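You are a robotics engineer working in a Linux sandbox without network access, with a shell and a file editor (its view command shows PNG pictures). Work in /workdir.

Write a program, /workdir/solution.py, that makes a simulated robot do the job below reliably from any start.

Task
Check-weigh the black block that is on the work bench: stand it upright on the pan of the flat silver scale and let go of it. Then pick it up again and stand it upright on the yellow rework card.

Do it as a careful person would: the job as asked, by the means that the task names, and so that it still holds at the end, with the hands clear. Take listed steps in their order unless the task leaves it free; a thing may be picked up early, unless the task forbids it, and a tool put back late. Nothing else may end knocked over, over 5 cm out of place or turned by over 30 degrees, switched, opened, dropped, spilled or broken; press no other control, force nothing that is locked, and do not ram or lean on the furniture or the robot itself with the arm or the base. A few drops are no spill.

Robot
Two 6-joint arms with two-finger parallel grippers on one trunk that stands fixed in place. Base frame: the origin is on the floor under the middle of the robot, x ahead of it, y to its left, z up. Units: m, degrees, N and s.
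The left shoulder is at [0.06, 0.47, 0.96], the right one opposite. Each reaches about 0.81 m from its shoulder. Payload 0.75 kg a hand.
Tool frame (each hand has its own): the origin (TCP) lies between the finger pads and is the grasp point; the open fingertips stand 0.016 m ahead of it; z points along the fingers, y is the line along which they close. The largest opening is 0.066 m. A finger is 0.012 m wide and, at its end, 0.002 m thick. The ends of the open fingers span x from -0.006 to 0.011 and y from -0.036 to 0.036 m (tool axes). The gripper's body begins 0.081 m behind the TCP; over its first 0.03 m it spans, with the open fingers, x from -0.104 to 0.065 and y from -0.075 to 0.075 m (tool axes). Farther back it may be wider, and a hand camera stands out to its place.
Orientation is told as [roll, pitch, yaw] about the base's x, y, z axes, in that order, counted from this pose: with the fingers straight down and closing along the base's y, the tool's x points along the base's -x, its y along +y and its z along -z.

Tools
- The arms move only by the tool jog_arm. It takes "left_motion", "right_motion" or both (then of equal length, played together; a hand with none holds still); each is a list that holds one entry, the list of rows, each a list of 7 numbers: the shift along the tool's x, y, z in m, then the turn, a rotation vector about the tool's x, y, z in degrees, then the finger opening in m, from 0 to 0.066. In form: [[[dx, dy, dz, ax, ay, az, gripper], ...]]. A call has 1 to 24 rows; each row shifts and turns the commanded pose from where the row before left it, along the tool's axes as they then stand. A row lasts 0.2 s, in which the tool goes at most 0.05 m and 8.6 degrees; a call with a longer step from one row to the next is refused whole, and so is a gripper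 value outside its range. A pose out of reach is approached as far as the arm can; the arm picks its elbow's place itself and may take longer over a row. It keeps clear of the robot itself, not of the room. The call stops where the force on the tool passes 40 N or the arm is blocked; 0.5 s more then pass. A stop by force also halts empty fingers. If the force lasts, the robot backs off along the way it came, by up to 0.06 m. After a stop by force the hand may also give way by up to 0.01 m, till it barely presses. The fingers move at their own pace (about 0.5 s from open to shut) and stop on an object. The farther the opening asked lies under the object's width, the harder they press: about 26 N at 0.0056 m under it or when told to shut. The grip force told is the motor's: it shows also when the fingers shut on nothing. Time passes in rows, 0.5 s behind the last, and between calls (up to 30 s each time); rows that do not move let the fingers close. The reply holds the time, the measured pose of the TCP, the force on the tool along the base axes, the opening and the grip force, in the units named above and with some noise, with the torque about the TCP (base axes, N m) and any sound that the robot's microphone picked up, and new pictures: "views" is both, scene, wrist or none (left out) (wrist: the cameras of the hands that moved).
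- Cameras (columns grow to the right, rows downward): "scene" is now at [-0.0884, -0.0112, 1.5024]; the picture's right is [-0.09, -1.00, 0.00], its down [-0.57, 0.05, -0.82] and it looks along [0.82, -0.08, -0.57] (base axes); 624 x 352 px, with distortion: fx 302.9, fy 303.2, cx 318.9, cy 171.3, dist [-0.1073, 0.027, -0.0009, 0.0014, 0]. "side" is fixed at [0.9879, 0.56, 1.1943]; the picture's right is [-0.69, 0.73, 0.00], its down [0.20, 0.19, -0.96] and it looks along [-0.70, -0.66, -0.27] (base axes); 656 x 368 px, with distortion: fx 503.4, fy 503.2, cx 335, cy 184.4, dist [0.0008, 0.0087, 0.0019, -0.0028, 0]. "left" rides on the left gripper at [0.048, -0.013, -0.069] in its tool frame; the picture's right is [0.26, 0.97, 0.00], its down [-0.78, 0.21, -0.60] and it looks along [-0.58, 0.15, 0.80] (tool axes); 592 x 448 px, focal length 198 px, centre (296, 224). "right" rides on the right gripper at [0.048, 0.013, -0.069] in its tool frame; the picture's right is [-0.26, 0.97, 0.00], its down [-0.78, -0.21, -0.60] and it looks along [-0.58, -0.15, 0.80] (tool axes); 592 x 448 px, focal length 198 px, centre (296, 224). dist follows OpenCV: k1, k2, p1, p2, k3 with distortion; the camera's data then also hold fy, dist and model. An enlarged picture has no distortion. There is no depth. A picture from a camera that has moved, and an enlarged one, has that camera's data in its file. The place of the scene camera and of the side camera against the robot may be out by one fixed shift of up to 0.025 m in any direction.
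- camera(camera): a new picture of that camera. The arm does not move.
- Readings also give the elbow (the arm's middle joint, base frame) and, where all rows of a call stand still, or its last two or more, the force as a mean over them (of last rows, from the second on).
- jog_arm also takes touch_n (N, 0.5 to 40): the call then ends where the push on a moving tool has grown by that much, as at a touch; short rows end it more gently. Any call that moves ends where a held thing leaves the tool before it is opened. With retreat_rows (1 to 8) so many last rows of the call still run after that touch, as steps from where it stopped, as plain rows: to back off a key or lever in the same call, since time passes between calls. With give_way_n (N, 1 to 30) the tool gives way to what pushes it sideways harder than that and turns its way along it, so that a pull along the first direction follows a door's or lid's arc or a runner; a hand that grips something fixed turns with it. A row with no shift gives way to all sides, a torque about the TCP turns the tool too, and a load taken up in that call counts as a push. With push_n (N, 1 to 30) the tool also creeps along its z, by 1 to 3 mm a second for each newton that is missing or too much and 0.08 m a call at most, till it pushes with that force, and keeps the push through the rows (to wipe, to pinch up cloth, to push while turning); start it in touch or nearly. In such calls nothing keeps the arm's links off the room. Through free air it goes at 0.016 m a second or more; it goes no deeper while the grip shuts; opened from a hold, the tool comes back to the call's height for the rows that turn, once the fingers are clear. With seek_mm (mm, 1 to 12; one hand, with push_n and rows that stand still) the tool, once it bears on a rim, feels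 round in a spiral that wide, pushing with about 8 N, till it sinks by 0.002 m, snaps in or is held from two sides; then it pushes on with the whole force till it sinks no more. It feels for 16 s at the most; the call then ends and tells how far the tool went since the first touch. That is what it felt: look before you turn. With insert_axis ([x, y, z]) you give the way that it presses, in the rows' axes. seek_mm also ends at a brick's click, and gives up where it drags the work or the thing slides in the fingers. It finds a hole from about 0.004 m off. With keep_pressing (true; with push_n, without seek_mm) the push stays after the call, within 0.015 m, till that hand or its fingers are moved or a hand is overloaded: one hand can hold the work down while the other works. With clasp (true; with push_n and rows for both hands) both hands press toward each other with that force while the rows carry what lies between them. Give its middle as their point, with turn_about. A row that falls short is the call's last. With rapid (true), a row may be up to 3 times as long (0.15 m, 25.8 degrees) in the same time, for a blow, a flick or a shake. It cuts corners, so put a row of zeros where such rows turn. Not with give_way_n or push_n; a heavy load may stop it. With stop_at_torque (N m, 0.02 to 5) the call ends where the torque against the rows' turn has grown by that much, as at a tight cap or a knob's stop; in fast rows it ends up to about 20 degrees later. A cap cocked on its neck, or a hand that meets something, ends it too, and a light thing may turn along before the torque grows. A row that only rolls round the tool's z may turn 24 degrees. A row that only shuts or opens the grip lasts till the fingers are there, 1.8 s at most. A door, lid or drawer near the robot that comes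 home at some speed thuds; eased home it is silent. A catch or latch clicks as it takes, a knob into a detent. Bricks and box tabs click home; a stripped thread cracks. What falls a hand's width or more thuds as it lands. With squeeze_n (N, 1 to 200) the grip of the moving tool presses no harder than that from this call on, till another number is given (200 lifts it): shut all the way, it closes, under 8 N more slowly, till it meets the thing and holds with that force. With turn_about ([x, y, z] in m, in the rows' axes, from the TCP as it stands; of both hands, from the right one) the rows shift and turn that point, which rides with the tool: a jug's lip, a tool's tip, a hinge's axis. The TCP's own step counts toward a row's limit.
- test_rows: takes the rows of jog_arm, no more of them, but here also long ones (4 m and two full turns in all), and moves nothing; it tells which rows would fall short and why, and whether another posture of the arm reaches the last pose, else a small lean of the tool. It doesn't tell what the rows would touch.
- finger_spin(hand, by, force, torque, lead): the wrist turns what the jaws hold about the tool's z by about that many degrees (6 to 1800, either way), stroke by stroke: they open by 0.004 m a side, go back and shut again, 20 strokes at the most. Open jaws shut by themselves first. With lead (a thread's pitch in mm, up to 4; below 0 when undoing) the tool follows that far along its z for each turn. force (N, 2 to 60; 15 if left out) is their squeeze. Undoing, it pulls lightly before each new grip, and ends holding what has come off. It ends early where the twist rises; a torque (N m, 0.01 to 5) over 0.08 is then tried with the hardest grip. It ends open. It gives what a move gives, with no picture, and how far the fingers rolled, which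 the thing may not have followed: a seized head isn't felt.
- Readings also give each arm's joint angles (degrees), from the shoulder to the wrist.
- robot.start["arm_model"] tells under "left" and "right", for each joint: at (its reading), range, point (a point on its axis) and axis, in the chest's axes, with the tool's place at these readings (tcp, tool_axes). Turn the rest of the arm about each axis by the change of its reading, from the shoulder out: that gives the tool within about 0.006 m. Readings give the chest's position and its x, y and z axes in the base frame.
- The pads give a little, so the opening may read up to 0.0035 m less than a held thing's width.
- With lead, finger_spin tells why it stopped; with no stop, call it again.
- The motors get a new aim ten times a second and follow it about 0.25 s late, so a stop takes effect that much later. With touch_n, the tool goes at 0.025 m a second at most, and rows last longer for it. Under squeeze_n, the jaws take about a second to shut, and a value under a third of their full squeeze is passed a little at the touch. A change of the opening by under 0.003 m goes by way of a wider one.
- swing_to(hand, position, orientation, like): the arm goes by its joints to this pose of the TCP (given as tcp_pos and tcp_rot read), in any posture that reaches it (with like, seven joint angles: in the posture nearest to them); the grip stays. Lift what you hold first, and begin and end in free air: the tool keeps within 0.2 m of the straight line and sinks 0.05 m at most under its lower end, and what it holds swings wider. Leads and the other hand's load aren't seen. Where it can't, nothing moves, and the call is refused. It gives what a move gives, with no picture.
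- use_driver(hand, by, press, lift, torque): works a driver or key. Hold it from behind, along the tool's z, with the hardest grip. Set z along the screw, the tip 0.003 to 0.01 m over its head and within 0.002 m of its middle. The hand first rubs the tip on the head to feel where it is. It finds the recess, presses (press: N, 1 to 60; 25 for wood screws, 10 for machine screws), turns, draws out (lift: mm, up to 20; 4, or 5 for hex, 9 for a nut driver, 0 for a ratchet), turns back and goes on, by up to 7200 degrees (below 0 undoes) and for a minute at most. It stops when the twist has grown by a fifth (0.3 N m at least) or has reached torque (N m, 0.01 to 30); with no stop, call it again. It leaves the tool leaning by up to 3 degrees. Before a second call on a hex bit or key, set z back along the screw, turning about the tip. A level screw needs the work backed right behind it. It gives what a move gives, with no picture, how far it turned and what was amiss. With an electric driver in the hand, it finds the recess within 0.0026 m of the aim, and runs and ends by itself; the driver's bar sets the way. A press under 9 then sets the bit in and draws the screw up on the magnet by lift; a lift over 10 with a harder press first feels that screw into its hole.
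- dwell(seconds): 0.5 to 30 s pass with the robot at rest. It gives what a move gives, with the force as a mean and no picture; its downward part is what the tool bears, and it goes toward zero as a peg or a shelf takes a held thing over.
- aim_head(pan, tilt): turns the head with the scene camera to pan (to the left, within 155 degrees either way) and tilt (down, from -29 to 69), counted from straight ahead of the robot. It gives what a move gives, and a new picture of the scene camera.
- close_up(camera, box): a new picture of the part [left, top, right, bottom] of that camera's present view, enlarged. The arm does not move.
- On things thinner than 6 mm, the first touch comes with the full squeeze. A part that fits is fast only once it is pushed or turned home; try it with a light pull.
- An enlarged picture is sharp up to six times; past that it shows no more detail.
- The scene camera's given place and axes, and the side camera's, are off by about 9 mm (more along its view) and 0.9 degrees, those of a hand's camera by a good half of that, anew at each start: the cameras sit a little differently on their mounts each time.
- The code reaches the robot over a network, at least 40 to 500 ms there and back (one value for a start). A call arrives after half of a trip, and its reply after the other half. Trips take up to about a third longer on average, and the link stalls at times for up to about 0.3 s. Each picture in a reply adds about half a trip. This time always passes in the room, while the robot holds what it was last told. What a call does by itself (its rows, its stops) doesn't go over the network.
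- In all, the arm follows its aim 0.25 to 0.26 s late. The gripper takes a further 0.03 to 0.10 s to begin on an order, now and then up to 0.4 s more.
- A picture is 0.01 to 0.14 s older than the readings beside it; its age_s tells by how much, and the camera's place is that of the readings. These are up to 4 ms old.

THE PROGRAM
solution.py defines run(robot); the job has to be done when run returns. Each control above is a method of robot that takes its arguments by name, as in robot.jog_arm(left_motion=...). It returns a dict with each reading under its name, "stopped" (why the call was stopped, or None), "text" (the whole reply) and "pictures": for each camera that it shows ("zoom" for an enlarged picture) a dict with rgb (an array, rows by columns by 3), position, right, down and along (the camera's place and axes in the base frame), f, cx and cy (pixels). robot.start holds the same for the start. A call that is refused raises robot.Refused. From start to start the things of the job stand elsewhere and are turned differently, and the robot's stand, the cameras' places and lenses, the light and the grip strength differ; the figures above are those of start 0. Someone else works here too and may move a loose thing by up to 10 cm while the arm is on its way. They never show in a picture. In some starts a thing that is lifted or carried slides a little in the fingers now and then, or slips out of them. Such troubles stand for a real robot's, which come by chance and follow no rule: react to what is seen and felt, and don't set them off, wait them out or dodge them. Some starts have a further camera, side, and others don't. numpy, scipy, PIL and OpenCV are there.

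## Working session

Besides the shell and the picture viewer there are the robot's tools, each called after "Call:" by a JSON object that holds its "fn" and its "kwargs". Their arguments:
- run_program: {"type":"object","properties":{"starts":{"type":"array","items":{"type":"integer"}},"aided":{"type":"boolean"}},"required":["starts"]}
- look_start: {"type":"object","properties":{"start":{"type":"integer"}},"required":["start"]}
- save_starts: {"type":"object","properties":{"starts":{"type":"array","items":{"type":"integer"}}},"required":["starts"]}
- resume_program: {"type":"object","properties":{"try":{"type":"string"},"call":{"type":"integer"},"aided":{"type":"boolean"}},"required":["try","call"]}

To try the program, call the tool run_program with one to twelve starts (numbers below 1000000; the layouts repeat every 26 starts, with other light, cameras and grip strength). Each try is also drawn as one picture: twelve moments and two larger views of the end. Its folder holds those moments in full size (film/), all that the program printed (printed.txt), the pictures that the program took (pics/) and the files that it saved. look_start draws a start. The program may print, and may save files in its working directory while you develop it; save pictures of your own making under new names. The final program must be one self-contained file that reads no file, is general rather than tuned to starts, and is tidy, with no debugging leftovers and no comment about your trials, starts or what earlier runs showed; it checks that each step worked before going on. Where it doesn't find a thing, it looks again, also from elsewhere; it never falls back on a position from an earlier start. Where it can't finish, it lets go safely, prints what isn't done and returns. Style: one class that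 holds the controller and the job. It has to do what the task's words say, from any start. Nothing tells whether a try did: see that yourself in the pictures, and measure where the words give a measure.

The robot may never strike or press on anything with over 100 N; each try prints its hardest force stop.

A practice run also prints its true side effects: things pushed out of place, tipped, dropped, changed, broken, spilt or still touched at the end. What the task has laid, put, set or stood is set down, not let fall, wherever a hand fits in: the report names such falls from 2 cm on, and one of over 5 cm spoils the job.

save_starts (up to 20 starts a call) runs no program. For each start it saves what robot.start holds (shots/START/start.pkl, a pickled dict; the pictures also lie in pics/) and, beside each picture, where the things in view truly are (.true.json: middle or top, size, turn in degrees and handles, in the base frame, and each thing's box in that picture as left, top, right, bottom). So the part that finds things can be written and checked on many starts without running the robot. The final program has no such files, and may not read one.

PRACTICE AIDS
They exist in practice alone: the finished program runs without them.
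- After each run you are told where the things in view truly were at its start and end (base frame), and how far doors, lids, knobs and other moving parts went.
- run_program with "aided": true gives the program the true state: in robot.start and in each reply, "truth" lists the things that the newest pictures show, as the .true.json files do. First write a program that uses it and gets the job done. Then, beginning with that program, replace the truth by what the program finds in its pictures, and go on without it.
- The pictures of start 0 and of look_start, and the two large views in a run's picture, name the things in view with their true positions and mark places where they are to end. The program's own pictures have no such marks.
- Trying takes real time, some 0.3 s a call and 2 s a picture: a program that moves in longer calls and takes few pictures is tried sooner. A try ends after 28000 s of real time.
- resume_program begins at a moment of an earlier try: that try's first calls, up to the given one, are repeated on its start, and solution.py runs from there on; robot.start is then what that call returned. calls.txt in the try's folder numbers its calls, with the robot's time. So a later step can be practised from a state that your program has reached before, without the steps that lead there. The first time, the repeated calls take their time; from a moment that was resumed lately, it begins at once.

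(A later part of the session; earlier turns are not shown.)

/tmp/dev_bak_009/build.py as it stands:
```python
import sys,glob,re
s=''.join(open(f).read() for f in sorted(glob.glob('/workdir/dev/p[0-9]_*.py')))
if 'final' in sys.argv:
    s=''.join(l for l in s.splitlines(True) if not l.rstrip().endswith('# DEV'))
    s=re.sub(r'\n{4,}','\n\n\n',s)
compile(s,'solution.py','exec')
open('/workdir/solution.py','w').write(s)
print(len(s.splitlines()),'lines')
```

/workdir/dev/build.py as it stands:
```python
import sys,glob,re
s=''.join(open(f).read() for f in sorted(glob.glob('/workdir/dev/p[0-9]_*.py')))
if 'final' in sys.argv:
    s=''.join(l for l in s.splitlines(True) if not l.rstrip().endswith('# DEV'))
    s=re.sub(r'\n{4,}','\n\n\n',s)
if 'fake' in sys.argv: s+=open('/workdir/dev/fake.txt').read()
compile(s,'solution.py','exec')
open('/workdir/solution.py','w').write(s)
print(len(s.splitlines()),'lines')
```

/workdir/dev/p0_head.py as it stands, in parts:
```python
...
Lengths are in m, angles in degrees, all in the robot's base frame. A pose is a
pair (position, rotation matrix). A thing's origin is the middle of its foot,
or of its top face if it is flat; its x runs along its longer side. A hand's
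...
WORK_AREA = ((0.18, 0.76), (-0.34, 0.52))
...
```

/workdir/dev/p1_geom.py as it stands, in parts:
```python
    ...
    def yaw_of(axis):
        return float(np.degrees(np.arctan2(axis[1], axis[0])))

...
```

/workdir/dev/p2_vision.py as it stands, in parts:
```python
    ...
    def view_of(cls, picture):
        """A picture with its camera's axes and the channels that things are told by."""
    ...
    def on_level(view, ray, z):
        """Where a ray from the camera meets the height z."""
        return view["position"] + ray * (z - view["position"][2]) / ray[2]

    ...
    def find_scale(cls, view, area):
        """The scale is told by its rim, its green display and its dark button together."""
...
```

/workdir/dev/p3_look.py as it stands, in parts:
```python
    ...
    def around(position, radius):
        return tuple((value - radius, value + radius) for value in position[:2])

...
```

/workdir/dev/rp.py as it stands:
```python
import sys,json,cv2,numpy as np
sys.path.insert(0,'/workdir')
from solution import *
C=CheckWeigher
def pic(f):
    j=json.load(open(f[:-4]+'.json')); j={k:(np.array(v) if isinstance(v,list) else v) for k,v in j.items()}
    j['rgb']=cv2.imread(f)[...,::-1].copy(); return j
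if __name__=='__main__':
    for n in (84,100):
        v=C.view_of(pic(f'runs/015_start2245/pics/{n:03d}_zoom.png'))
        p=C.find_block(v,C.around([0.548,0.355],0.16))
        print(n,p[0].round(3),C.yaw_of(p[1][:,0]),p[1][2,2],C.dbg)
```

Call:
{"fn": "run_program", "kwargs": {"starts": [5002,5029,5056,5083,5110,5137,5164,5191,5218,5245,5272,5299]}}

```text
start 5002: the program ran to its end; ended at 347 s after 265 calls; force stops 0; side effects: none; picture: runs/025_start5002/film.png
truly, at the start (base frame, m): black block middle [0.342, 0.009, 0.898], turned 8.0 degrees; parts scale pan top [0.548, 0.152, 0.868], turned -90.0 degrees; rework card middle [0.446, -0.134, 0.85], turned 177.0 degrees; parts scale tare button middle [0.444, 0.097, 0.869], slid to -0.0 (shut 0.0, open 0.002); parts scale middle [0.53, 0.152, 0.859], turned -90.0 degrees; pivot bush middle [0.678, -0.208, 0.863], turned -50.0 degrees; pivot bush middle [0.677, -0.253, 0.864], turned -76.0 degrees; parts bin middle [0.71, -0.22, 0.885], turned -90.0 degrees; pivot bush middle [0.722, -0.184, 0.864], turned -131.0 degrees; pivot bush middle [0.724, -0.239, 0.864], turned 34.0 degrees
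truly, at the end (base frame, m): black block middle [0.448, -0.13, 0.898], turned -179.0 degrees; parts scale pan top [0.548, 0.152, 0.868], turned -90.0 degrees; rework card middle [0.446, -0.134, 0.85], turned 177.0 degrees; plug gauge middle [0.626, 0.507, 0.856], turned -78.0 degrees; oil cup middle [0.61, -0.62, 0.885], turned -90.0 degrees; stop button middle [0.725, -0.47, 0.943], slid to -0.0 (shut 0.0, open 0.004); line start button middle [0.725, -0.375, 0.943], slid to -0.0 (shut 0.0, open 0.004); reset button middle [0.725, -0.565, 0.943], slid to -0.0 (shut 0.0, open 0.004); parts scale middle [0.53, 0.152, 0.859], turned -90.0 degrees; parts scale tare button middle [0.444, 0.097, 0.869], slid to -0.0 (shut 0.0, open 0.002); pivot bush middle [0.648, -0.222, 0.863], turned -70.0 degrees; emergency stop button middle [0.725, -0.662, 0.965], slid to 0.0 (shut 0.0, open 0.007); pivot bush middle [0.677, -0.253, 0.864], turned -76.0 degrees
truly, parts that move: parts scale tare button slides from 0 (shut) to 2 (open) mm: -0 at the start, -0 to -0 on the way, -0 at the end; line start button slides from 0 (shut) to 4 (open) mm: -0 at the start, -0 to -0 on the way, -0 at the end; reset button slides from 0 (shut) to 4 (open) mm: -0 at the start, -0 to -0 on the way, -0 at the end; emergency stop button slides from 0 (shut) to 7 (open) mm: 0 at the start, 0 to 0 on the way, 0 at the end; stop button slides from 0 (shut) to 4 (open) mm: -0 at the start, -0 to -0 on the way, -0 at the end; far belt button slides from 0 (shut) to 4 (open) mm: -0 at the start, -0 to -0 on the way, -0 at the end
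the block has slid in the left hand
Done: the block was stood on the scale and now stands on the rework card.

start 5029: the program ran to its end; ended at 355 s after 273 calls; force stops 0; side effects: none; picture: runs/025_start5029/film.png
truly, at the start (base frame, m): black block middle [0.414, -0.198, 0.898], turned 39.0 degrees; parts scale pan top [0.549, 0.08, 0.868], turned -90.0 degrees; rework card middle [0.58, -0.19, 0.85], turned -155.0 degrees; parts scale tare button middle [0.445, 0.025, 0.869], slid to -0.0 (shut 0.0, open 0.002); parts scale middle [0.531, 0.08, 0.859], turned -90.0 degrees; pivot bush middle [0.602, -0.342, 0.863], turned -90.0 degrees; pivot bush middle [0.598, -0.372, 0.863], turned -70.0 degrees; pivot bush middle [0.628, -0.358, 0.863], turned -50.0 degrees
truly, at the end (base frame, m): black block middle [0.587, -0.187, 0.898], turned 24.0 degrees; parts scale pan top [0.549, 0.08, 0.868], turned -90.0 degrees; rework card middle [0.58, -0.19, 0.85], turned -155.0 degrees; pivot bush middle [0.598, -0.372, 0.863], turned -70.0 degrees; pivot bush middle [0.602, -0.342, 0.863], turned -90.0 degrees; line start button middle [0.675, -0.525, 0.943], slid to -0.0 (shut 0.0, open 0.004); pivot bush middle [0.627, -0.403, 0.864], turned -76.0 degrees; plug gauge middle [0.627, 0.435, 0.856], turned -78.0 degrees; pivot bush middle [0.628, -0.358, 0.863], turned -50.0 degrees; stop button middle [0.675, -0.62, 0.943], slid to -0.0 (shut 0.0, open 0.004); parts bin middle [0.66, -0.37, 0.885], turned -90.0 degrees; pivot bush middle [0.674, -0.389, 0.864], turned 34.0 degrees; pivot bush middle [0.672, -0.334, 0.864], turned -131.0 degrees; oil cup middle [0.56, -0.77, 0.885], turned -90.0 degrees; far belt button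 middle [0.765, -0.525, 0.943], slid to -0.0 (shut 0.0, open 0.004); reset button middle [0.675, -0.715, 0.943], slid to -0.0 (shut 0.0, open 0.004)
truly, parts that move: parts scale tare button slides from 0 (shut) to 2 (open) mm: -0 at the start, -0 to -0 on the way, -0 at the end; line start button slides from 0 (shut) to 4 (open) mm: -0 at the start, -0 to -0 on the way, -0 at the end; stop button slides from 0 (shut) to 4 (open) mm: -0 at the start, -0 to -0 on the way, -0 at the end; reset button slides from 0 (shut) to 4 (open) mm: -0 at the start, -0 to -0 on the way, -0 at the end; far belt button slides from 0 (shut) to 4 (open) mm: -0 at the start, -0 to -0 on the way, -0 at the end; line direction switch turns from -40 (shut) to 40 (open) degrees: -40 at the start, -40 to -40 on the way, -40 at the end
Done: the block was stood on the scale and now stands on the rework card.

start 5056: the program ran to its end; ended at 268 s after 228 calls; force stops 0; side effects: none; picture: runs/025_start5056/film.png
truly, at the start (base frame, m): black block middle [0.326, 0.119, 0.898], turned -122.0 degrees; parts scale pan top [0.548, 0.218, 0.868], turned -90.0 degrees; rework card middle [0.493, -0.099, 0.85], turned 43.0 degrees; parts scale tare button middle [0.444, 0.163, 0.869], slid to -0.0 (shut 0.0, open 0.002); parts scale middle [0.53, 0.218, 0.859], turned -90.0 degrees
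truly, at the end (base frame, m): black block middle [0.501, -0.095, 0.898], turned 44.0 degrees; parts scale pan top [0.548, 0.218, 0.868], turned -90.0 degrees; rework card middle [0.493, -0.099, 0.85], turned 43.0 degrees; parts scale middle [0.53, 0.218, 0.859], turned -90.0 degrees; parts scale tare button middle [0.444, 0.163, 0.869], slid to -0.0 (shut 0.0, open 0.002); plug gauge middle [0.626, 0.573, 0.856], turned -78.0 degrees; line start button middle [0.725, -0.425, 0.943], slid to -0.0 (shut 0.0, open 0.004); oil cup middle [0.61, -0.67, 0.885], turned -90.0 degrees; stop button middle [0.725, -0.52, 0.943], slid to -0.0 (shut 0.0, open 0.004); pivot bush middle [0.648, -0.272, 0.863], turned -70.0 degrees; pivot bush middle [0.677, -0.303, 0.864], turned -76.0 degrees; reset button middle [0.725, -0.615, 0.943], slid to -0.0 (shut 0.0, open 0.004); pivot bush middle [0.652, -0.242, 0.863], turned -90.0 degrees; pivot bush middle [0.678, -0.258, 0.863], turned -50.0 degrees
truly, parts that move: parts scale tare button slides from 0 (shut) to 2 (open) mm: -0 at the start, -0 to -0 on the way, -0 at the end; line start button slides from 0 (shut) to 4 (open) mm: -0 at the start, -0 to -0 on the way, -0 at the end; stop button slides from 0 (shut) to 4 (open) mm: -0 at the start, -0 to -0 on the way, -0 at the end; reset button slides from 0 (shut) to 4 (open) mm: -0 at the start, -0 to -0 on the way, -0 at the end
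the block has slid in the left hand
Done: the block was stood on the scale and now stands on the rework card.

start 5083: the program ran to its end; ended at 290 s after 237 calls; force stops 0; side effects: none; picture: runs/025_start5083/film.png
truly, at the start (base frame, m): black block middle [0.459, -0.083, 0.898], turned -69.0 degrees; parts scale pan top [0.586, 0.13, 0.868], turned -90.0 degrees; rework card middle [0.645, -0.091, 0.85], turned 29.0 degrees; parts scale tare button middle [0.482, 0.075, 0.869], slid to -0.0 (shut 0.0, open 0.002); parts scale middle [0.568, 0.13, 0.859], turned -90.0 degrees; pivot bush middle [0.652, -0.292, 0.863], turned -90.0 degrees; pivot bush middle [0.648, -0.322, 0.863], turned -70.0 degrees; pivot bush middle [0.678, -0.308, 0.863], turned -50.0 degrees
truly, at the end (base frame, m): black block middle [0.638, -0.084, 0.898], turned -148.0 degrees; parts scale pan top [0.586, 0.13, 0.868], turned -90.0 degrees; rework card middle [0.645, -0.091, 0.85], turned 29.0 degrees; pivot bush middle [0.648, -0.322, 0.863], turned -70.0 degrees; line start button middle [0.725, -0.475, 0.943], slid to -0.0 (shut 0.0, open 0.004); plug gauge middle [0.664, 0.485, 0.856], turned -78.0 degrees; pivot bush middle [0.677, -0.353, 0.864], turned -76.0 degrees; pivot bush middle [0.652, -0.292, 0.863], turned -90.0 degrees; stop button middle [0.725, -0.57, 0.943], slid to -0.0 (shut 0.0, open 0.004); pivot bush middle [0.678, -0.308, 0.863], turned -50.0 degrees; oil cup middle [0.61, -0.72, 0.885], turned -90.0 degrees; parts bin middle [0.71, -0.32, 0.885], turned -90.0 degrees; pivot bush middle [0.724, -0.339, 0.864], turned 34.0 degrees; reset button middle [0.725, -0.665, 0.943], slid to -0.0 (shut 0.0, open 0.004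)
truly, parts that move: parts scale tare button slides from 0 (shut) to 2 (open) mm: -0 at the start, -0 to -0 on the way, -0 at the end; reset button slides from 0 (shut) to 4 (open) mm: -0 at the start, -0 to -0 on the way, -0 at the end; line start button slides from 0 (shut) to 4 (open) mm: -0 at the start, -0 to -0 on the way, -0 at the end; stop button slides from 0 (shut) to 4 (open) mm: -0 at the start, -0 to -0 on the way, -0 at the end; far belt button slides from 0 (shut) to 4 (open) mm: -0 at the start, -0 to -0 on the way, -0 at the end
Done: the block was stood on the scale and now stands on the rework card.

start 5110: the program ran to its end; ended at 211 s after 194 calls; force stops 0; side effects: none; picture: runs/025_start5110/film.png
truly, at the start (base frame, m): black block middle [0.348, -0.054, 0.898], turned -45.0 degrees; parts scale pan top [0.548, 0.187, 0.868], turned -90.0 degrees; rework card middle [0.501, -0.138, 0.85], turned -93.0 degrees; parts scale tare button middle [0.444, 0.132, 0.869], slid to -0.0 (shut 0.0, open 0.002); parts scale middle [0.53, 0.187, 0.859], turned -90.0 degrees; pivot bush middle [0.648, -0.222, 0.863], turned -70.0 degrees; pivot bush middle [0.678, -0.208, 0.863], turned -50.0 degrees; pivot bush middle [0.677, -0.253, 0.864], turned -76.0 degrees; parts bin middle [0.71, -0.22, 0.885], turned -90.0 degrees; pivot bush middle [0.722, -0.184, 0.864], turned -131.0 degrees; pivot bush middle [0.724, -0.239, 0.864], turned 34.0 degrees
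truly, at the end (base frame, m): black block middle [0.507, -0.134, 0.898], turned -100.0 degrees; parts scale pan top [0.548, 0.187, 0.868], turned -90.0 degrees; rework card middle [0.501, -0.138, 0.85], turned -93.0 degrees; oil cup middle [0.61, -0.62, 0.885], turned -90.0 degrees; plug gauge middle [0.626, 0.542, 0.856], turned -78.0 degrees; stop button middle [0.725, -0.47, 0.943], slid to -0.0 (shut 0.0, open 0.004); parts scale middle [0.53, 0.187, 0.859], turned -90.0 degrees; line start button middle [0.725, -0.375, 0.943], slid to -0.0 (shut 0.0, open 0.004); parts scale tare button middle [0.444, 0.132, 0.869], slid to -0.0 (shut 0.0, open 0.002); reset button middle [0.725, -0.565, 0.943], slid to -0.0 (shut 0.0, open 0.004); pivot bush middle [0.648, -0.222, 0.863], turned -70.0 degrees; emergency stop button middle [0.725, -0.662, 0.965], slid to 0.0 (shut 0.0, open 0.007); pivot bush middle [0.677, -0.253, 0.864], turned -76.0 degrees
truly, parts that move: parts scale tare button slides from 0 (shut) to 2 (open) mm: -0 at the start, -0 to -0 on the way, -0 at the end; line start button slides from 0 (shut) to 4 (open) mm: -0 at the start, -0 to -0 on the way, -0 at the end; emergency stop button slides from 0 (shut) to 7 (open) mm: 0 at the start, 0 to 0 on the way, 0 at the end; stop button slides from 0 (shut) to 4 (open) mm: -0 at the start, -0 to -0 on the way, -0 at the end; reset button slides from 0 (shut) to 4 (open) mm: -0 at the start, -0 to -0 on the way, -0 at the end; far belt button slides from 0 (shut) to 4 (open) mm: -0 at the start, -0 to -0 on the way, -0 at the end
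Done: the block was stood on the scale and now stands on the rework card.

start 5137: the program ran to its end; ended at 411 s after 265 calls; force stops 0; side effects: scale was pushed out of place; picture: runs/025_start5137/film.png
truly, at the start (base frame, m): black block middle [0.255, 0.137, 0.898], turned -94.0 degrees; parts scale pan top [0.458, 0.18, 0.868], turned -90.0 degrees; rework card middle [0.562, -0.043, 0.85], turned 149.0 degrees; parts scale tare button middle [0.354, 0.125, 0.869], slid to -0.0 (shut 0.0, open 0.002); parts scale middle [0.44, 0.18, 0.859], turned -90.0 degrees; pivot bush middle [0.602, -0.242, 0.863], turned -90.0 degrees; pivot bush middle [0.598, -0.272, 0.863], turned -70.0 degrees; pivot bush middle [0.628, -0.258, 0.863], turned -50.0 degrees; pivot bush middle [0.627, -0.303, 0.864], turned -76.0 degrees; parts bin middle [0.66, -0.27, 0.885], turned -90.0 degrees; plug gauge middle [0.536, 0.535, 0.856], turned -78.0 degrees; pivot bush middle [0.674, -0.29, 0.864], turned 34.0 degrees
truly, at the end (base frame, m): black block middle [0.564, -0.039, 0.898], turned -141.0 degrees; parts scale pan top [0.511, 0.19, 0.868], turned -85.0 degrees; rework card middle [0.562, -0.043, 0.85], turned 149.0 degrees; plug gauge middle [0.536, 0.535, 0.856], turned -78.0 degrees; line start button middle [0.675, -0.425, 0.943], slid to -0.0 (shut 0.0, open 0.004); stop button middle [0.675, -0.52, 0.943], slid to -0.0 (shut 0.0, open 0.004); oil cup middle [0.56, -0.67, 0.885], turned -90.0 degrees; pivot bush middle [0.598, -0.272, 0.863], turned -70.0 degrees; parts scale middle [0.493, 0.188, 0.859], turned -85.0 degrees; pivot bush middle [0.627, -0.303, 0.864], turned -76.0 degrees; reset button middle [0.675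, -0.615, 0.943], slid to -0.0 (shut 0.0, open 0.004); pivot bush middle [0.602, -0.242, 0.863], turned -90.0 degrees; parts scale tare button middle [0.412, 0.127, 0.869], slid to -0.0 (shut 0.0, open 0.002); pivot bush middle [0.628, -0.258, 0.863], turned -50.0 degrees; parts bin middle [0.66, -0.27, 0.885], turned -90.0 degrees; pivot bush middle [0.674, -0.29, 0.864], turned 34.0 degrees
truly, parts that move: parts scale tare button slides from 0 (shut) to 2 (open) mm: -0 at the start, -0 to -0 on the way, -0 at the end; reset button slides from 0 (shut) to 4 (open) mm: -0 at the start, -0 to -0 on the way, -0 at the end; emergency stop button slides from 0 (shut) to 7 (open) mm: 0 at the start, 0 to 0 on the way, 0 at the end; far belt button slides from 0 (shut) to 4 (open) mm: -0 at the start, -0 to -0 on the way, -0 at the end; near belt button slides from 0 (shut) to 4 (open) mm: -0 at the start, -0 to -0 on the way, -0 at the end; line start button slides from 0 (shut) to 4 (open) mm: -0 at the start, -0 to -0 on the way, -0 at the end; stop button slides from 0 (shut) to 4 (open) mm: -0 at the start, -0 to -0 on the way, -0 at the end
the block has slid in the left hand
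the block has slid in the left hand
Done: the block was stood on the scale and now stands on the rework card.

start 5164: the program ran to its end; ended at 355 s after 261 calls; force stops 0; side effects: none; picture: runs/025_start5164/film.png
truly, at the start (base frame, m): black block middle [0.318, -0.112, 0.898], turned 61.0 degrees; parts scale pan top [0.548, 0.082, 0.868], turned -90.0 degrees; rework card middle [0.49, -0.096, 0.85], turned -85.0 degrees; parts scale tare button middle [0.444, 0.027, 0.869], slid to -0.0 (shut 0.0, open 0.002); parts scale middle [0.53, 0.082, 0.859], turned -90.0 degrees; pivot bush middle [0.648, -0.272, 0.863], turned -70.0 degrees; pivot bush middle [0.678, -0.258, 0.863], turned -50.0 degrees; pivot bush middle [0.677, -0.303, 0.864], turned -76.0 degrees; parts bin middle [0.71, -0.27, 0.885], turned -90.0 degrees; pivot bush middle [0.722, -0.234, 0.864], turned -131.0 degrees
truly, at the end (base frame, m): black block middle [0.495, -0.09, 0.898], turned 78.0 degrees; parts scale pan top [0.548, 0.082, 0.868], turned -90.0 degrees; rework card middle [0.49, -0.096, 0.85], turned -85.0 degrees; plug gauge middle [0.626, 0.437, 0.856], turned -78.0 degrees; line start button middle [0.725, -0.425, 0.943], slid to -0.0 (shut 0.0, open 0.004); oil cup middle [0.61, -0.67, 0.885], turned -90.0 degrees; stop button middle [0.725, -0.52, 0.943], slid to -0.0 (shut 0.0, open 0.004); pivot bush middle [0.648, -0.272, 0.863], turned -70.0 degrees; pivot bush middle [0.677, -0.303, 0.864], turned -76.0 degrees; pivot bush middle [0.652, -0.242, 0.863], turned -90.0 degrees; reset button middle [0.725, -0.615, 0.943], slid to -0.0 (shut 0.0, open 0.004); pivot bush middle [0.678, -0.258, 0.863], turned -50.0 degrees
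truly, parts that move: parts scale tare button slides from 0 (shut) to 2 (open) mm: -0 at the start, -0 to -0 on the way, -0 at the end; line start button slides from 0 (shut) to 4 (open) mm: -0 at the start, -0 to -0 on the way, -0 at the end; stop button slides from 0 (shut) to 4 (open) mm: -0 at the start, -0 to -0 on the way, -0 at the end; reset button slides from 0 (shut) to 4 (open) mm: -0 at the start, -0 to -0 on the way, -0 at the end
Done: the block was stood on the scale and now stands on the rework card.

start 5191: the program ran to its end; ended at 256 s after 194 calls; force stops 4, the hardest at 40 N; side effects: line block tipped; bush bin was pushed out of place; picture: runs/025_start5191/film.png
truly, at the start (base frame, m): black block middle [0.349, 0.059, 0.898], turned 162.0 degrees; parts scale pan top [0.498, 0.358, 0.868], turned -90.0 degrees; rework card middle [0.624, 0.102, 0.85], turned -18.0 degrees; parts scale middle [0.48, 0.358, 0.859], turned -90.0 degrees; parts scale tare button middle [0.394, 0.303, 0.869], slid to -0.0 (shut 0.0, open 0.002); plug gauge middle [0.576, 0.713, 0.856], turned -78.0 degrees; pivot bush middle [0.628, -0.208, 0.863], turned -50.0 degrees
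truly, at the end (base frame, m): black block middle [0.69, -0.171, 0.886], turned 28.0 degrees; parts scale pan top [0.498, 0.358, 0.868], turned -90.0 degrees; rework card middle [0.624, 0.102, 0.85], turned -18.0 degrees; parts scale tare button middle [0.394, 0.303, 0.869], slid to -0.0 (shut 0.0, open 0.002); parts scale middle [0.48, 0.358, 0.859], turned -90.0 degrees; oil cup middle [0.56, -0.62, 0.885], turned -90.0 degrees; stop button middle [0.675, -0.47, 0.943], slid to -0.0 (shut 0.0, open 0.004); line start button middle [0.675, -0.375, 0.943], slid to -0.0 (shut 0.0, open 0.004); reset button middle [0.675, -0.565, 0.943], slid to -0.0 (shut 0.0, open 0.004); emergency stop button middle [0.675, -0.662, 0.965], slid to 0.0 (shut 0.0, open 0.007); pivot bush middle [0.663, -0.299, 0.864], turned -76.0 degrees; plug gauge middle [0.576, 0.713, 0.856], turned -78.0 degrees; near belt button middle [0.765, -0.47, 0.943], slid to -0.0 (shut 0.0, open 0.004); pivot bush middle [0.664, -0.253, 0.863], turned -50.0 degrees; far belt button middle [0.765, -0.375, 0.943], slid to -0.0 (shut 0.0, open 0.004)
truly, parts that move: parts scale tare button slides from 0 (shut) to 2 (open) mm: -0 at the start, -0 to -0 on the way, -0 at the end; stop button slides from 0 (shut) to 4 (open) mm: -0 at the start, -0 to -0 on the way, -0 at the end; line start button slides from 0 (shut) to 4 (open) mm: -0 at the start, -0 to -0 on the way, -0 at the end; reset button slides from 0 (shut) to 4 (open) mm: -0 at the start, -0 to -0 on the way, -0 at the end; near belt button slides from 0 (shut) to 4 (open) mm: -0 at the start, -0 to -0 on the way, -0 at the end; far belt button slides from 0 (shut) to 4 (open) mm: -0 at the start, -0 to -0 on the way, -0 at the end; emergency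 stop button slides from 0 (shut) to 7 (open) mm: 0 at the start, 0 to 0 on the way, 0 at the end; line direction switch turns from -40 (shut) to 40 (open) degrees: -40 at the start, -40 to -40 on the way, -40 at the end
the scale has been moved
the right arm was stopped (stopped in row 5 (right hand): the force on the tool passed its limit at 40 N (the readings are from after the stop); the commanded pose is now the measured one)
the right arm was stopped (stopped in row 4 (right hand): the force on the tool passed its limit at 40 N (the readings are from after the stop); the commanded pose is now the measured one)
the right arm was stopped (stopped in row 2 (right hand): the force on the tool passed its limit at 40 N (the readings are from after the stop); the commanded pose is now the measured one)
the right arm was stopped (stopped in row 3 (right hand): the force on the tool passed its limit at 40 N (the readings are from after the stop); the commanded pose is now the measured one)
Not done: the block hasn't been weighed, nor put on the rework card, because the block has fallen over.

start 5218: the program ran to its end; ended at 173 s after 166 calls; force stops 0; side effects: none; picture: runs/025_start5218/film.png
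truly, at the start (base frame, m): black block middle [0.307, 0.169, 0.898], turned -100.0 degrees; parts scale pan top [0.498, 0.305, 0.868], turned -90.0 degrees; rework card middle [0.499, 0.117, 0.85], turned 138.0 degrees; line start button middle [0.675, -0.425, 0.943], slid to -0.0 (shut 0.0, open 0.004); stop button middle [0.675, -0.52, 0.943], slid to -0.0 (shut 0.0, open 0.004); oil cup middle [0.56, -0.67, 0.885], turned -90.0 degrees; reset button middle [0.675, -0.615, 0.943], slid to -0.0 (shut 0.0, open 0.004); pivot bush middle [0.598, -0.272, 0.863], turned -70.0 degrees; pivot bush middle [0.627, -0.303, 0.864], turned -76.0 degrees; parts scale tare button middle [0.394, 0.25, 0.869], slid to -0.0 (shut 0.0, open 0.002); pivot bush middle [0.602, -0.242, 0.863], turned -90.0 degrees; pivot bush middle [0.628, -0.258, 0.863], turned -50.0 degrees; pivot bush middle [0.674, -0.289, 0.864], turned 34.0 degrees; parts bin middle [0.66, -0.27, 0.885], turned -90.0 degrees; far belt button middle [0.765, -0.425, 0.943], slid to -0.0 (shut 0.0, open 0.004); near belt button middle [0.765, -0.52, 0.943], slid to -0.0 (shut 0.0, open 0.004)
truly, at the end (base frame, m): black block middle [0.504, 0.112, 0.898], turned -38.0 degrees; parts scale pan top [0.498, 0.305, 0.868], turned -90.0 degrees; rework card middle [0.499, 0.117, 0.85], turned 138.0 degrees; parts scale middle [0.48, 0.305, 0.859], turned -90.0 degrees; parts scale tare button middle [0.394, 0.25, 0.869], slid to -0.0 (shut 0.0, open 0.002); line start button middle [0.675, -0.425, 0.943], slid to -0.0 (shut 0.0, open 0.004); stop button middle [0.675, -0.52, 0.943], slid to -0.0 (shut 0.0, open 0.004); oil cup middle [0.56, -0.67, 0.885], turned -90.0 degrees; plug gauge middle [0.576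, 0.66, 0.856], turned -78.0 degrees; pivot bush middle [0.627, -0.303, 0.864], turned -76.0 degrees; reset button middle [0.675, -0.615, 0.943], slid to -0.0 (shut 0.0, open 0.004); pivot bush middle [0.602, -0.242, 0.863], turned -90.0 degrees; pivot bush middle [0.628, -0.258, 0.863], turned -50.0 degrees; parts bin middle [0.66, -0.27, 0.885], turned -90.0 degrees; pivot bush middle [0.674, -0.289, 0.864], turned 34.0 degrees; emergency stop button middle [0.675, -0.712, 0.965], slid to 0.0 (shut 0.0, open 0.007)
truly, parts that move: line start button slides from 0 (shut) to 4 (open) mm: -0 at the start, -0 to -0 on the way, -0 at the end; stop button slides from 0 (shut) to 4 (open) mm: -0 at the start, -0 to -0 on the way, -0 at the end; reset button slides from 0 (shut) to 4 (open) mm: -0 at the start, -0 to -0 on the way, -0 at the end; parts scale tare button slides from 0 (shut) to 2 (open) mm: -0 at the start, -0 to -0 on the way, -0 at the end; far belt button slides from 0 (shut) to 4 (open) mm: -0 at the start, -0 to -0 on the way, -0 at the end; near belt button slides from 0 (shut) to 4 (open) mm: -0 at the start, -0 to -0 on the way, -0 at the end; emergency stop button slides from 0 (shut) to 7 (open) mm: 0 at the start, 0 to 0 on the way, 0 at the end
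the block has slid in the left hand
Done: the block was stood on the scale and now stands on the rework card.

start 5245: the program ran to its end; ended at 202 s after 200 calls; force stops 0; side effects: none; picture: runs/025_start5245/film.png
truly, at the start (base frame, m): black block middle [0.354, -0.054, 0.898], turned 166.0 degrees; parts scale pan top [0.498, 0.19, 0.868], turned -90.0 degrees; rework card middle [0.567, -0.126, 0.85], turned -154.0 degrees; parts scale tare button middle [0.394, 0.135, 0.869], slid to -0.0 (shut 0.0, open 0.002); parts scale middle [0.48, 0.19, 0.859], turned -90.0 degrees; pivot bush middle [0.602, -0.342, 0.863], turned -90.0 degrees; pivot bush middle [0.628, -0.358, 0.863], turned -50.0 degrees; pivot bush middle [0.627, -0.403, 0.864], turned -76.0 degrees; pivot bush middle [0.672, -0.335, 0.864], turned -131.0 degrees; parts bin middle [0.66, -0.37, 0.885], turned -90.0 degrees
truly, at the end (base frame, m): black block middle [0.571, -0.122, 0.898], turned 31.0 degrees; parts scale pan top [0.498, 0.19, 0.868], turned -90.0 degrees; rework card middle [0.567, -0.126, 0.85], turned -154.0 degrees; plug gauge middle [0.576, 0.545, 0.856], turned -78.0 degrees; pivot bush middle [0.598, -0.372, 0.863], turned -70.0 degrees; pivot bush middle [0.602, -0.342, 0.863], turned -90.0 degrees; line start button middle [0.675, -0.525, 0.943], slid to -0.0 (shut 0.0, open 0.004); pivot bush middle [0.627, -0.403, 0.864], turned -76.0 degrees; pivot bush middle [0.628, -0.358, 0.863], turned -50.0 degrees; parts scale middle [0.48, 0.19, 0.859], turned -90.0 degrees; stop button middle [0.675, -0.62, 0.943], slid to -0.0 (shut 0.0, open 0.004); parts bin middle [0.66, -0.37, 0.885], turned -90.0 degrees; parts scale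 tare button middle [0.394, 0.135, 0.869], slid to -0.0 (shut 0.0, open 0.002); pivot bush middle [0.674, -0.39, 0.864], turned 34.0 degrees; pivot bush middle [0.672, -0.335, 0.864], turned -131.0 degrees; oil cup middle [0.56, -0.77, 0.885], turned -90.0 degrees
truly, parts that move: parts scale tare button slides from 0 (shut) to 2 (open) mm: -0 at the start, -0 to -0 on the way, -0 at the end; reset button slides from 0 (shut) to 4 (open) mm: -0 at the start, -0 to -0 on the way, -0 at the end; far belt button slides from 0 (shut) to 4 (open) mm: -0 at the start, -0 to -0 on the way, -0 at the end; line start button slides from 0 (shut) to 4 (open) mm: -0 at the start, -0 to -0 on the way, -0 at the end; stop button slides from 0 (shut) to 4 (open) mm: -0 at the start, -0 to -0 on the way, -0 at the end
Done: the block was stood on the scale and now stands on the rework card.

start 5272: the program ran to its end; ended at 227 s after 206 calls; force stops 0; side effects: none; picture: runs/025_start5272/film.png
truly, at the start (base frame, m): black block middle [0.358, 0.0, 0.898], turned 95.0 degrees; parts scale pan top [0.548, 0.101, 0.868], turned -90.0 degrees; rework card middle [0.553, -0.107, 0.85], turned -85.0 degrees; parts scale tare button middle [0.444, 0.046, 0.869], slid to -0.0 (shut 0.0, open 0.002); parts scale middle [0.53, 0.101, 0.859], turned -90.0 degrees; pivot bush middle [0.678, -0.208, 0.863], turned -50.0 degrees; pivot bush middle [0.677, -0.253, 0.864], turned -76.0 degrees; parts bin middle [0.71, -0.22, 0.885], turned -90.0 degrees; pivot bush middle [0.722, -0.184, 0.864], turned -131.0 degrees
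truly, at the end (base frame, m): black block middle [0.555, -0.104, 0.898], turned 63.0 degrees; parts scale pan top [0.548, 0.101, 0.868], turned -90.0 degrees; rework card middle [0.553, -0.107, 0.85], turned -85.0 degrees; plug gauge middle [0.626, 0.456, 0.856], turned -78.0 degrees; oil cup middle [0.61, -0.62, 0.885], turned -90.0 degrees; stop button middle [0.725, -0.47, 0.943], slid to -0.0 (shut 0.0, open 0.004); line start button middle [0.725, -0.375, 0.943], slid to -0.0 (shut 0.0, open 0.004); reset button middle [0.725, -0.565, 0.943], slid to -0.0 (shut 0.0, open 0.004); pivot bush middle [0.648, -0.222, 0.863], turned -70.0 degrees; emergency stop button middle [0.725, -0.662, 0.965], slid to 0.0 (shut 0.0, open 0.007); pivot bush middle [0.677, -0.253, 0.864], turned -76.0 degrees
truly, parts that move: parts scale tare button slides from 0 (shut) to 2 (open) mm: -0 at the start, -0 to -0 on the way, -0 at the end; stop button slides from 0 (shut) to 4 (open) mm: -0 at the start, -0 to -0 on the way, -0 at the end; line start button slides from 0 (shut) to 4 (open) mm: -0 at the start, -0 to -0 on the way, -0 at the end; emergency stop button slides from 0 (shut) to 7 (open) mm: 0 at the start, 0 to 0 on the way, 0 at the end; reset button slides from 0 (shut) to 4 (open) mm: -0 at the start, -0 to -0 on the way, -0 at the end; line direction switch turns from -40 (shut) to 40 (open) degrees: -40 at the start, -40 to -40 on the way, -40 at the end
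Done: the block was stood on the scale and now stands on the rework card.

start 5299: the program ran to its end; ended at 280 s after 267 calls; force stops 0; side effects: none; picture: runs/025_start5299/film.png
truly, at the start (base frame, m): black block middle [0.334, -0.176, 0.898], turned -13.0 degrees; parts scale pan top [0.548, 0.126, 0.868], turned -90.0 degrees; rework card middle [0.48, -0.085, 0.85], turned -109.0 degrees; parts scale tare button middle [0.444, 0.071, 0.869], slid to -0.0 (shut 0.0, open 0.002); parts scale middle [0.53, 0.126, 0.859], turned -90.0 degrees; pivot bush middle [0.648, -0.172, 0.863], turned -70.0 degrees; pivot bush middle [0.652, -0.142, 0.863], turned -90.0 degrees; pivot bush middle [0.678, -0.158, 0.863], turned -50.0 degrees; pivot bush middle [0.677, -0.203, 0.864], turned -76.0 degrees; parts bin middle [0.71, -0.17, 0.885], turned -90.0 degrees
truly, at the end (base frame, m): black block middle [0.485, -0.081, 0.898], turned 73.0 degrees; parts scale pan top [0.548, 0.126, 0.868], turned -90.0 degrees; rework card middle [0.48, -0.085, 0.85], turned -109.0 degrees; oil cup middle [0.61, -0.57, 0.885], turned -90.0 degrees; plug gauge middle [0.626, 0.481, 0.856], turned -78.0 degrees; stop button middle [0.725, -0.42, 0.943], slid to -0.0 (shut 0.0, open 0.004); reset button middle [0.725, -0.515, 0.943], slid to -0.0 (shut 0.0, open 0.004); line start button middle [0.725, -0.325, 0.943], slid to -0.0 (shut 0.0, open 0.004); emergency stop button middle [0.725, -0.612, 0.965], slid to 0.0 (shut 0.0, open 0.007); parts scale middle [0.53, 0.126, 0.859], turned -90.0 degrees
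truly, parts that move: parts scale tare button slides from 0 (shut) to 2 (open) mm: -0 at the start, -0 to -0 on the way, -0 at the end; stop button slides from 0 (shut) to 4 (open) mm: -0 at the start, -0 to -0 on the way, -0 at the end; line start button slides from 0 (shut) to 4 (open) mm: -0 at the start, -0 to -0 on the way, -0 at the end; emergency stop button slides from 0 (shut) to 7 (open) mm: 0 at the start, 0 to 0 on the way, 0 at the end; reset button slides from 0 (shut) to 4 (open) mm: -0 at the start, -0 to -0 on the way, -0 at the end
Done: the block was stood on the scale and now stands on the rework card.
```

View /workdir/runs/025_start5191/film.png

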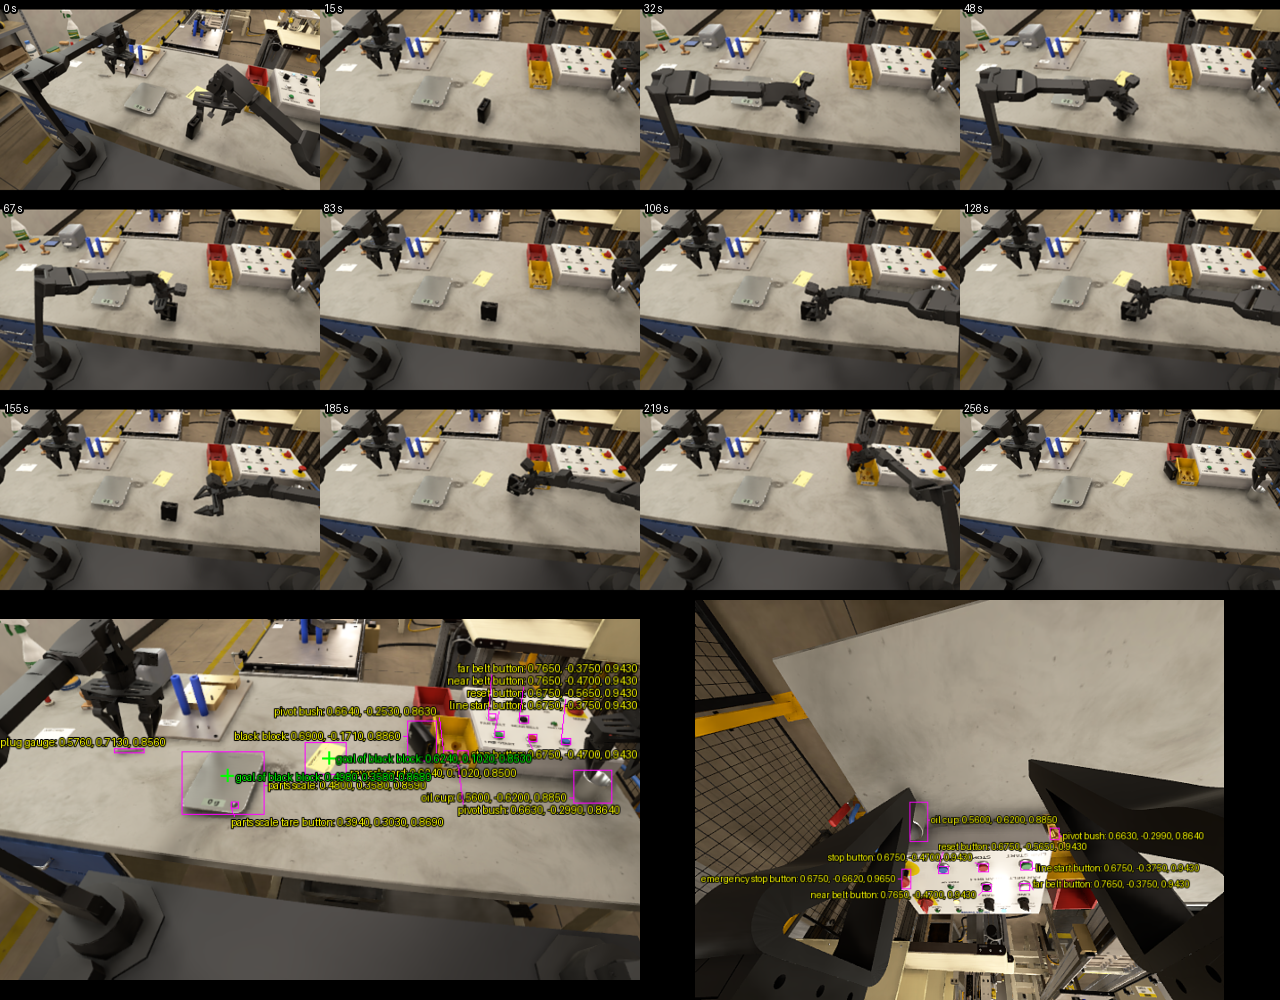

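```bash
cd /workdir && python3 dev/build.py >/dev/null; python3 - <<'E'
import sys,glob; sys.path.insert(0,'/workdir/dev')
from rp import *
d='runs/025_start5191'
for f in sorted(glob.glob(d+'/pics/*zoom.png')):
    v=C.view_of(pic(f))
    c=C.on_level(v,np.array([312-v['cx'],176-v['cy'],v['f']])@v['axes'],.87)
    s=''
    if v['f']<1500:
        for a in ([WORK_AREA] if v['f']<600 else [C.around(c+[.02,0,0],.16)]):
            p=C.find_scale(v,a); s+=' %s %s'%(p and (p[0][:2].round(3).tolist(),round(C.yaw_of(p[1][:,0]))),np.round(C.dbg,2).tolist())
    print(f[-12:-9],round(v['f']),c[:2].round(2),round(v['pale']),s)
E
```

```text
007 1683 [0.57 0.06] 154 
008 1683 [0.57 0.06] 154 
009 1683 [0.57 0.06] 154 
010 1683 [0.57 0.06] 154 
011 453 [0.38 0.1 ] 147  ([0.662, -0.215], -1) [0.58, 0.65, 0.01]
012 1167 [ 0.65 -0.24] 156  ([0.713, -0.216], 1) [0.57, 0.45, 0.01]
014 453 [0.38 0.1 ] 147  ([0.661, -0.212], 0) [0.59, 0.59, 0.0]
015 826 [0.34 0.1 ] 140  ([0.325, 0.154], 91) [0.34, 0.39, 0.01]
016 453 [0.38 0.1 ] 147  ([0.66, -0.212], 1) [0.58, 0.61, 0.0]
017 1211 [0.61 0.14] 153  None [0.23, 0.06, -0.0]
018 558 [0.38 0.  ] 143  ([0.663, -0.213], 1) [0.59, 0.57, 0.01]
033 820 [0.33 0.1 ] 135  ([0.325, 0.153], 91) [0.32, 0.57, 0.0]
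040 1155 [ 0.65 -0.24] 153  ([0.713, -0.214], 1) [0.58, 0.56, 0.01]
078 1155 [ 0.65 -0.24] 155  ([0.713, -0.215], 1) [0.57, 0.55, 0.01]
079 1155 [ 0.65 -0.25] 155  ([0.713, -0.22], 1) [0.57, 0.6, 0.01]
080 820 [0.33 0.08] 140  ([0.325, 0.113], 91) [0.35, 0.35, 0.0]
081 841 [0.35 0.07] 140  ([0.326, 0.117], 91) [0.33, 0.36, 0.01]
082 1211 [0.61 0.14] 153  None [0.24, 0.08, -0.0]
084 1211 [0.61 0.14] 153  None [0.24, 0.06, 0.0]
096 808 [0.33 0.07] 134  ([0.326, 0.045], 91) [0.37, 0.37, 0.01]
104 1155 [ 0.65 -0.25] 152  ([0.714, -0.22], 1) [0.5, 0.73, 0.0]
128 1245 [ 0.71 -0.25] 164  ([0.713, -0.213], 1) [0.55, 0.45, 0.0]
129 1245 [ 0.71 -0.25] 164  ([0.713, -0.213], 1) [0.55, 0.46, 0.0]
131 808 [0.33 0.07] 139  ([0.324, 0.119], 91) [0.35, 0.38, 0.0]
132 834 [0.35 0.07] 140  ([0.325, 0.114], 91) [0.34, 0.36, 0.0]
133 1211 [0.61 0.14] 153  None [0.24, 0.06, 0.0]
134 1211 [0.61 0.14] 153  None [0.24, 0.1, -0.0]
135 558 [0.38 0.  ] 143  ([0.664, -0.218], 178) [0.59, 0.51, 0.0]
145 814 [0.33 0.07] 134  ([0.325, 0.054], 91) [0.35, 0.4, 0.0]
153 1245 [ 0.71 -0.25] 163  ([0.715, -0.213], 1) [0.5, 0.46, -0.0]
221 1245 [ 0.71 -0.25] 161  ([0.751, -0.21], -7) [0.46, 0.47, 0.02]
222 1300 [ 0.74 -0.23] 164  ([0.753, -0.211], -9) [0.45, 0.32, 0.02]
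223 1292 [ 0.72 -0.19] 161  ([0.752, -0.208], -10) [0.45, 0.44, 0.01]
224 1188 [ 0.65 -0.18] 156  None [0.44, 0.29, 0.0]
225 1211 [0.61 0.14] 153  None [0.24, 0.06, -0.0]
226 1211 [0.61 0.14] 153  None [0.24, 0.07, -0.0]
```

View /workdir/runs/025_start5137/film.png

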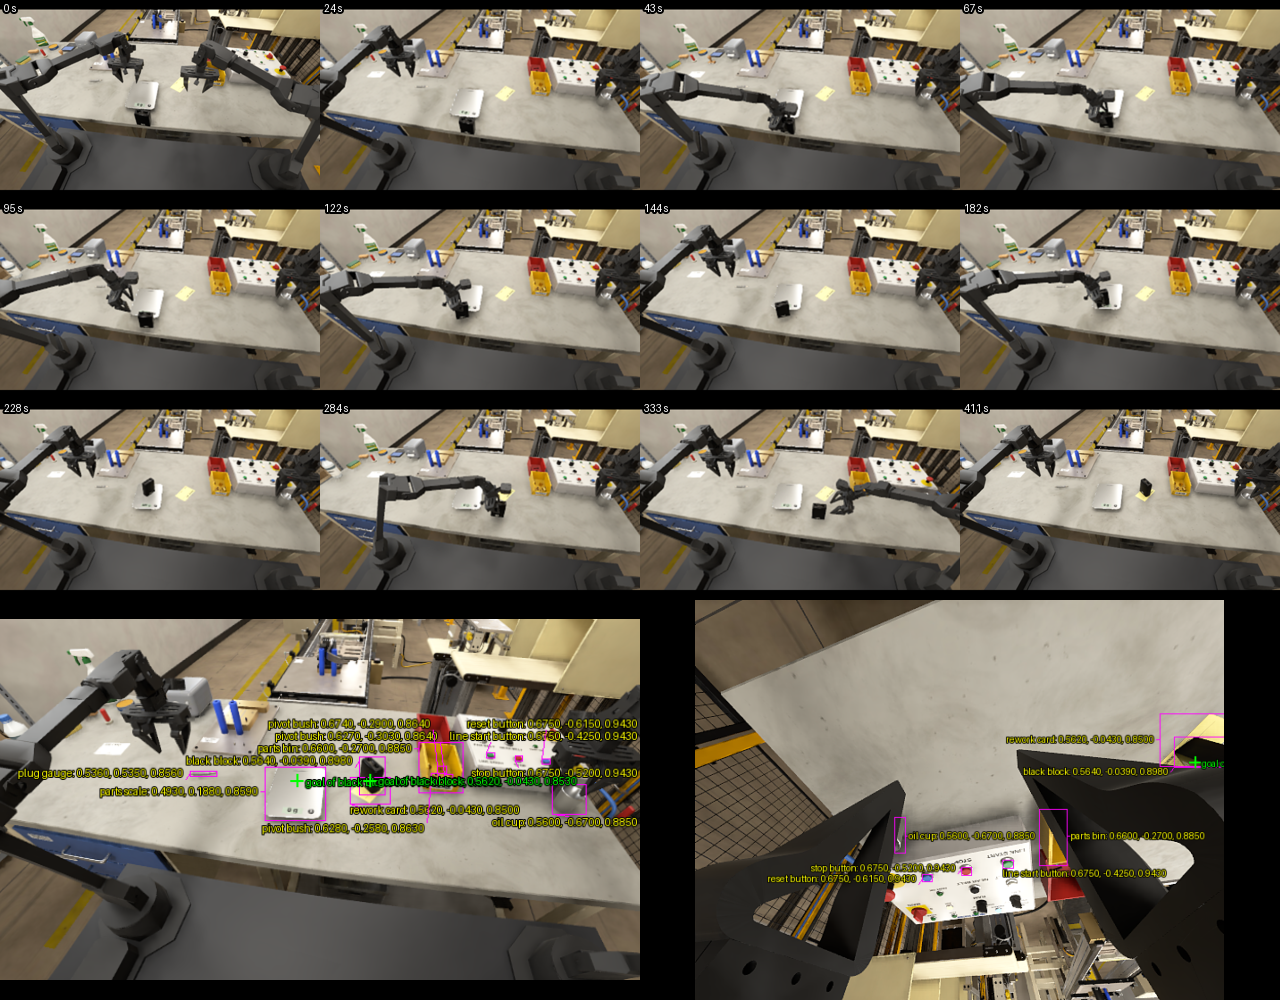

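```bash
cd /workdir && python3 - <<'E'
import sys,glob; sys.path.insert(0,'/workdir/dev')
from rp import *
d='runs/025_start5137'
for f in sorted(glob.glob(d+'/pics/*zoom.png')):
    v=C.view_of(pic(f))
    c=C.on_level(v,np.array([312-v['cx'],176-v['cy'],v['f']])@v['axes'],.87)
    s=''
    if v['f']<1500 and np.linalg.norm(c[:2]-[.45,.18])<.13:
        p=C.find_scale(v,C.around([.46,.18],.18)); s+=' %s %s'%(p and (p[0][:2].round(3).tolist(),round(C.yaw_of(p[1][:,0]))),np.round(C.dbg,2).tolist())
        print(f[-12:-9],round(v['f']),c[:2].round(2),round(v['pale']),s)
E
grep -n "swing" runs/025_start5137/calls.txt; head -3 runs/025_start5137/calls.txt; ls runs/025_start5137
```

```text
011 454 [0.38 0.09] 171  ([0.417, 0.184], 0) [0.92, 0.69, -0.02]
012 904 [0.39 0.21] 176  ([0.416, 0.184], 0) [0.92, 0.75, -0.02]
014 454 [0.38 0.09] 171  ([0.417, 0.184], 0) [0.92, 0.68, -0.02]
016 454 [0.38 0.09] 171  ([0.417, 0.184], 0) [0.92, 0.68, -0.02]
038 904 [0.39 0.21] 173  ([0.416, 0.184], 0) [0.53, 0.82, -0.02]
062 904 [0.39 0.21] 176  ([0.416, 0.184], 0) [0.7, 0.76, -0.02]
063 904 [0.39 0.21] 176  ([0.416, 0.184], 0) [0.71, 0.72, -0.02]
086 904 [0.39 0.21] 173  ([0.414, 0.186], 0) [0.5, 0.8, -0.01]
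110 904 [0.39 0.21] 174  ([0.466, 0.192], 4) [0.7, 0.73, -0.02]
111 973 [0.44 0.21] 176  ([0.466, 0.192], 4) [0.71, 0.78, -0.02]
133 973 [0.44 0.21] 174  ([0.467, 0.192], 4) [0.6, 0.82, -0.02]
150 973 [0.44 0.21] 173  ([0.467, 0.192], 4) [0.82, 0.95, -0.02]
168 973 [0.44 0.21] 174  ([0.468, 0.192], 4) [0.84, 0.89, -0.02]
169 984 [0.44 0.21] 174  ([0.468, 0.192], 4) [0.85, 0.89, -0.02]
170 1007 [0.46 0.21] 175  ([0.467, 0.192], 4) [0.85, 0.89, -0.02]
172 1040 [0.48 0.21] 176  ([0.468, 0.192], 4) [0.84, 0.89, -0.02]
185 1007 [0.47 0.21] 173  ([0.468, 0.192], 4) [0.82, 0.95, -0.02]
191 984 [0.44 0.21] 173  ([0.468, 0.192], 4) [0.81, 0.96, -0.02]
237 984 [0.44 0.21] 176  ([0.467, 0.192], 4) [0.9, 0.78, -0.02]
238 984 [0.44 0.21] 176  ([0.467, 0.192], 4) [0.9, 0.79, -0.02]
260 984 [0.44 0.21] 175  ([0.467, 0.192], 4) [0.9, 0.79, -0.02]
299 984 [0.44 0.21] 176  ([0.467, 0.192], 4) [0.89, 0.77, -0.02]
300 984 [0.44 0.21] 176  ([0.467, 0.192], 4) [0.9, 0.8, -0.02]
2:2 4.4 s swing_to
4:4 9.5 s swing_to
49:49 80.4 s swing_to
88:88 145.6 s swing_to
139:139 224.2 s swing_to
201:201 315.8 s swing_to
259:259 404.1 s swing_to
1 3.2 s jog_arm
2 4.4 s swing_to
3 8.2 s jog_arm
calls.txt
film
film.png
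pics
printed.txt
solution.py
```

```bash
cd /workdir && sed -n 60,90p runs/025_start5137/calls.txt | tr '\n' ';'; echo; python3 - <<'E'
import sys,glob; sys.path.insert(0,'/workdir/dev')
from rp import *
d='runs/025_start5137'
fs=[f for f in sorted(glob.glob(d+'/pics/*.png')) if 80<=int(f.split('/')[-1][:3])<=111]
ims=[]
for f in fs:
    P=pic(f)
    if 'left' in f: print(f[-12:],P['position'],np.round(P['along'],2))
    im=cv2.resize(cv2.imread(f),(400,300),interpolation=cv2.INTER_AREA); cv2.putText(im,f.split('/')[-1][:3],(5,290),0,.8,(0,0,255),2); ims.append(im)
while len(ims)%4: ims.append(0*ims[0])
cv2.imwrite('/tmp/s4.png',np.vstack([np.hstack(ims[i:i+4]) for i in range(0,len(ims),4)]))
E
```

```text
60 101.5 s jog_arm;61 101.9 s camera;62 104.4 s jog_arm;63 104.9 s camera;64 105.7 s close_up;65 107.6 s jog_arm;66 109.0 s jog_arm;67 110.4 s jog_arm;68 111.8 s jog_arm;69 113.2 s jog_arm;70 113.7 s close_up;71 115.6 s jog_arm;72 116.2 s camera;73 118.7 s jog_arm;74 119.4 s camera;75 121.9 s jog_arm;76 122.5 s camera;77 123.5 s camera;78 125.7 s jog_arm;79 127.3 s jog_arm;80 128.7 s jog_arm;81 130.1 s jog_arm;82 133.0 s jog_arm;83 134.7 s jog_arm;84 136.9 s jog_arm;85 138.7 s jog_arm;86 140.5 s jog_arm;87 144.3 s jog_arm;88 145.6 s swing_to;89 146.0 s close_up;90 148.0 s close_up;
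089_left.png [0.2665 0.2217 0.9724] [ 0.22 -0.83 -0.52]
091_left.png [0.2825 0.2362 0.974 ] [ 0.35 -0.77 -0.53]
094_left.png [0.305  0.2455 0.9736] [ 0.49 -0.7  -0.52]
095_left.png [0.3053 0.2456 0.9736] [ 0.5  -0.7  -0.52]
```

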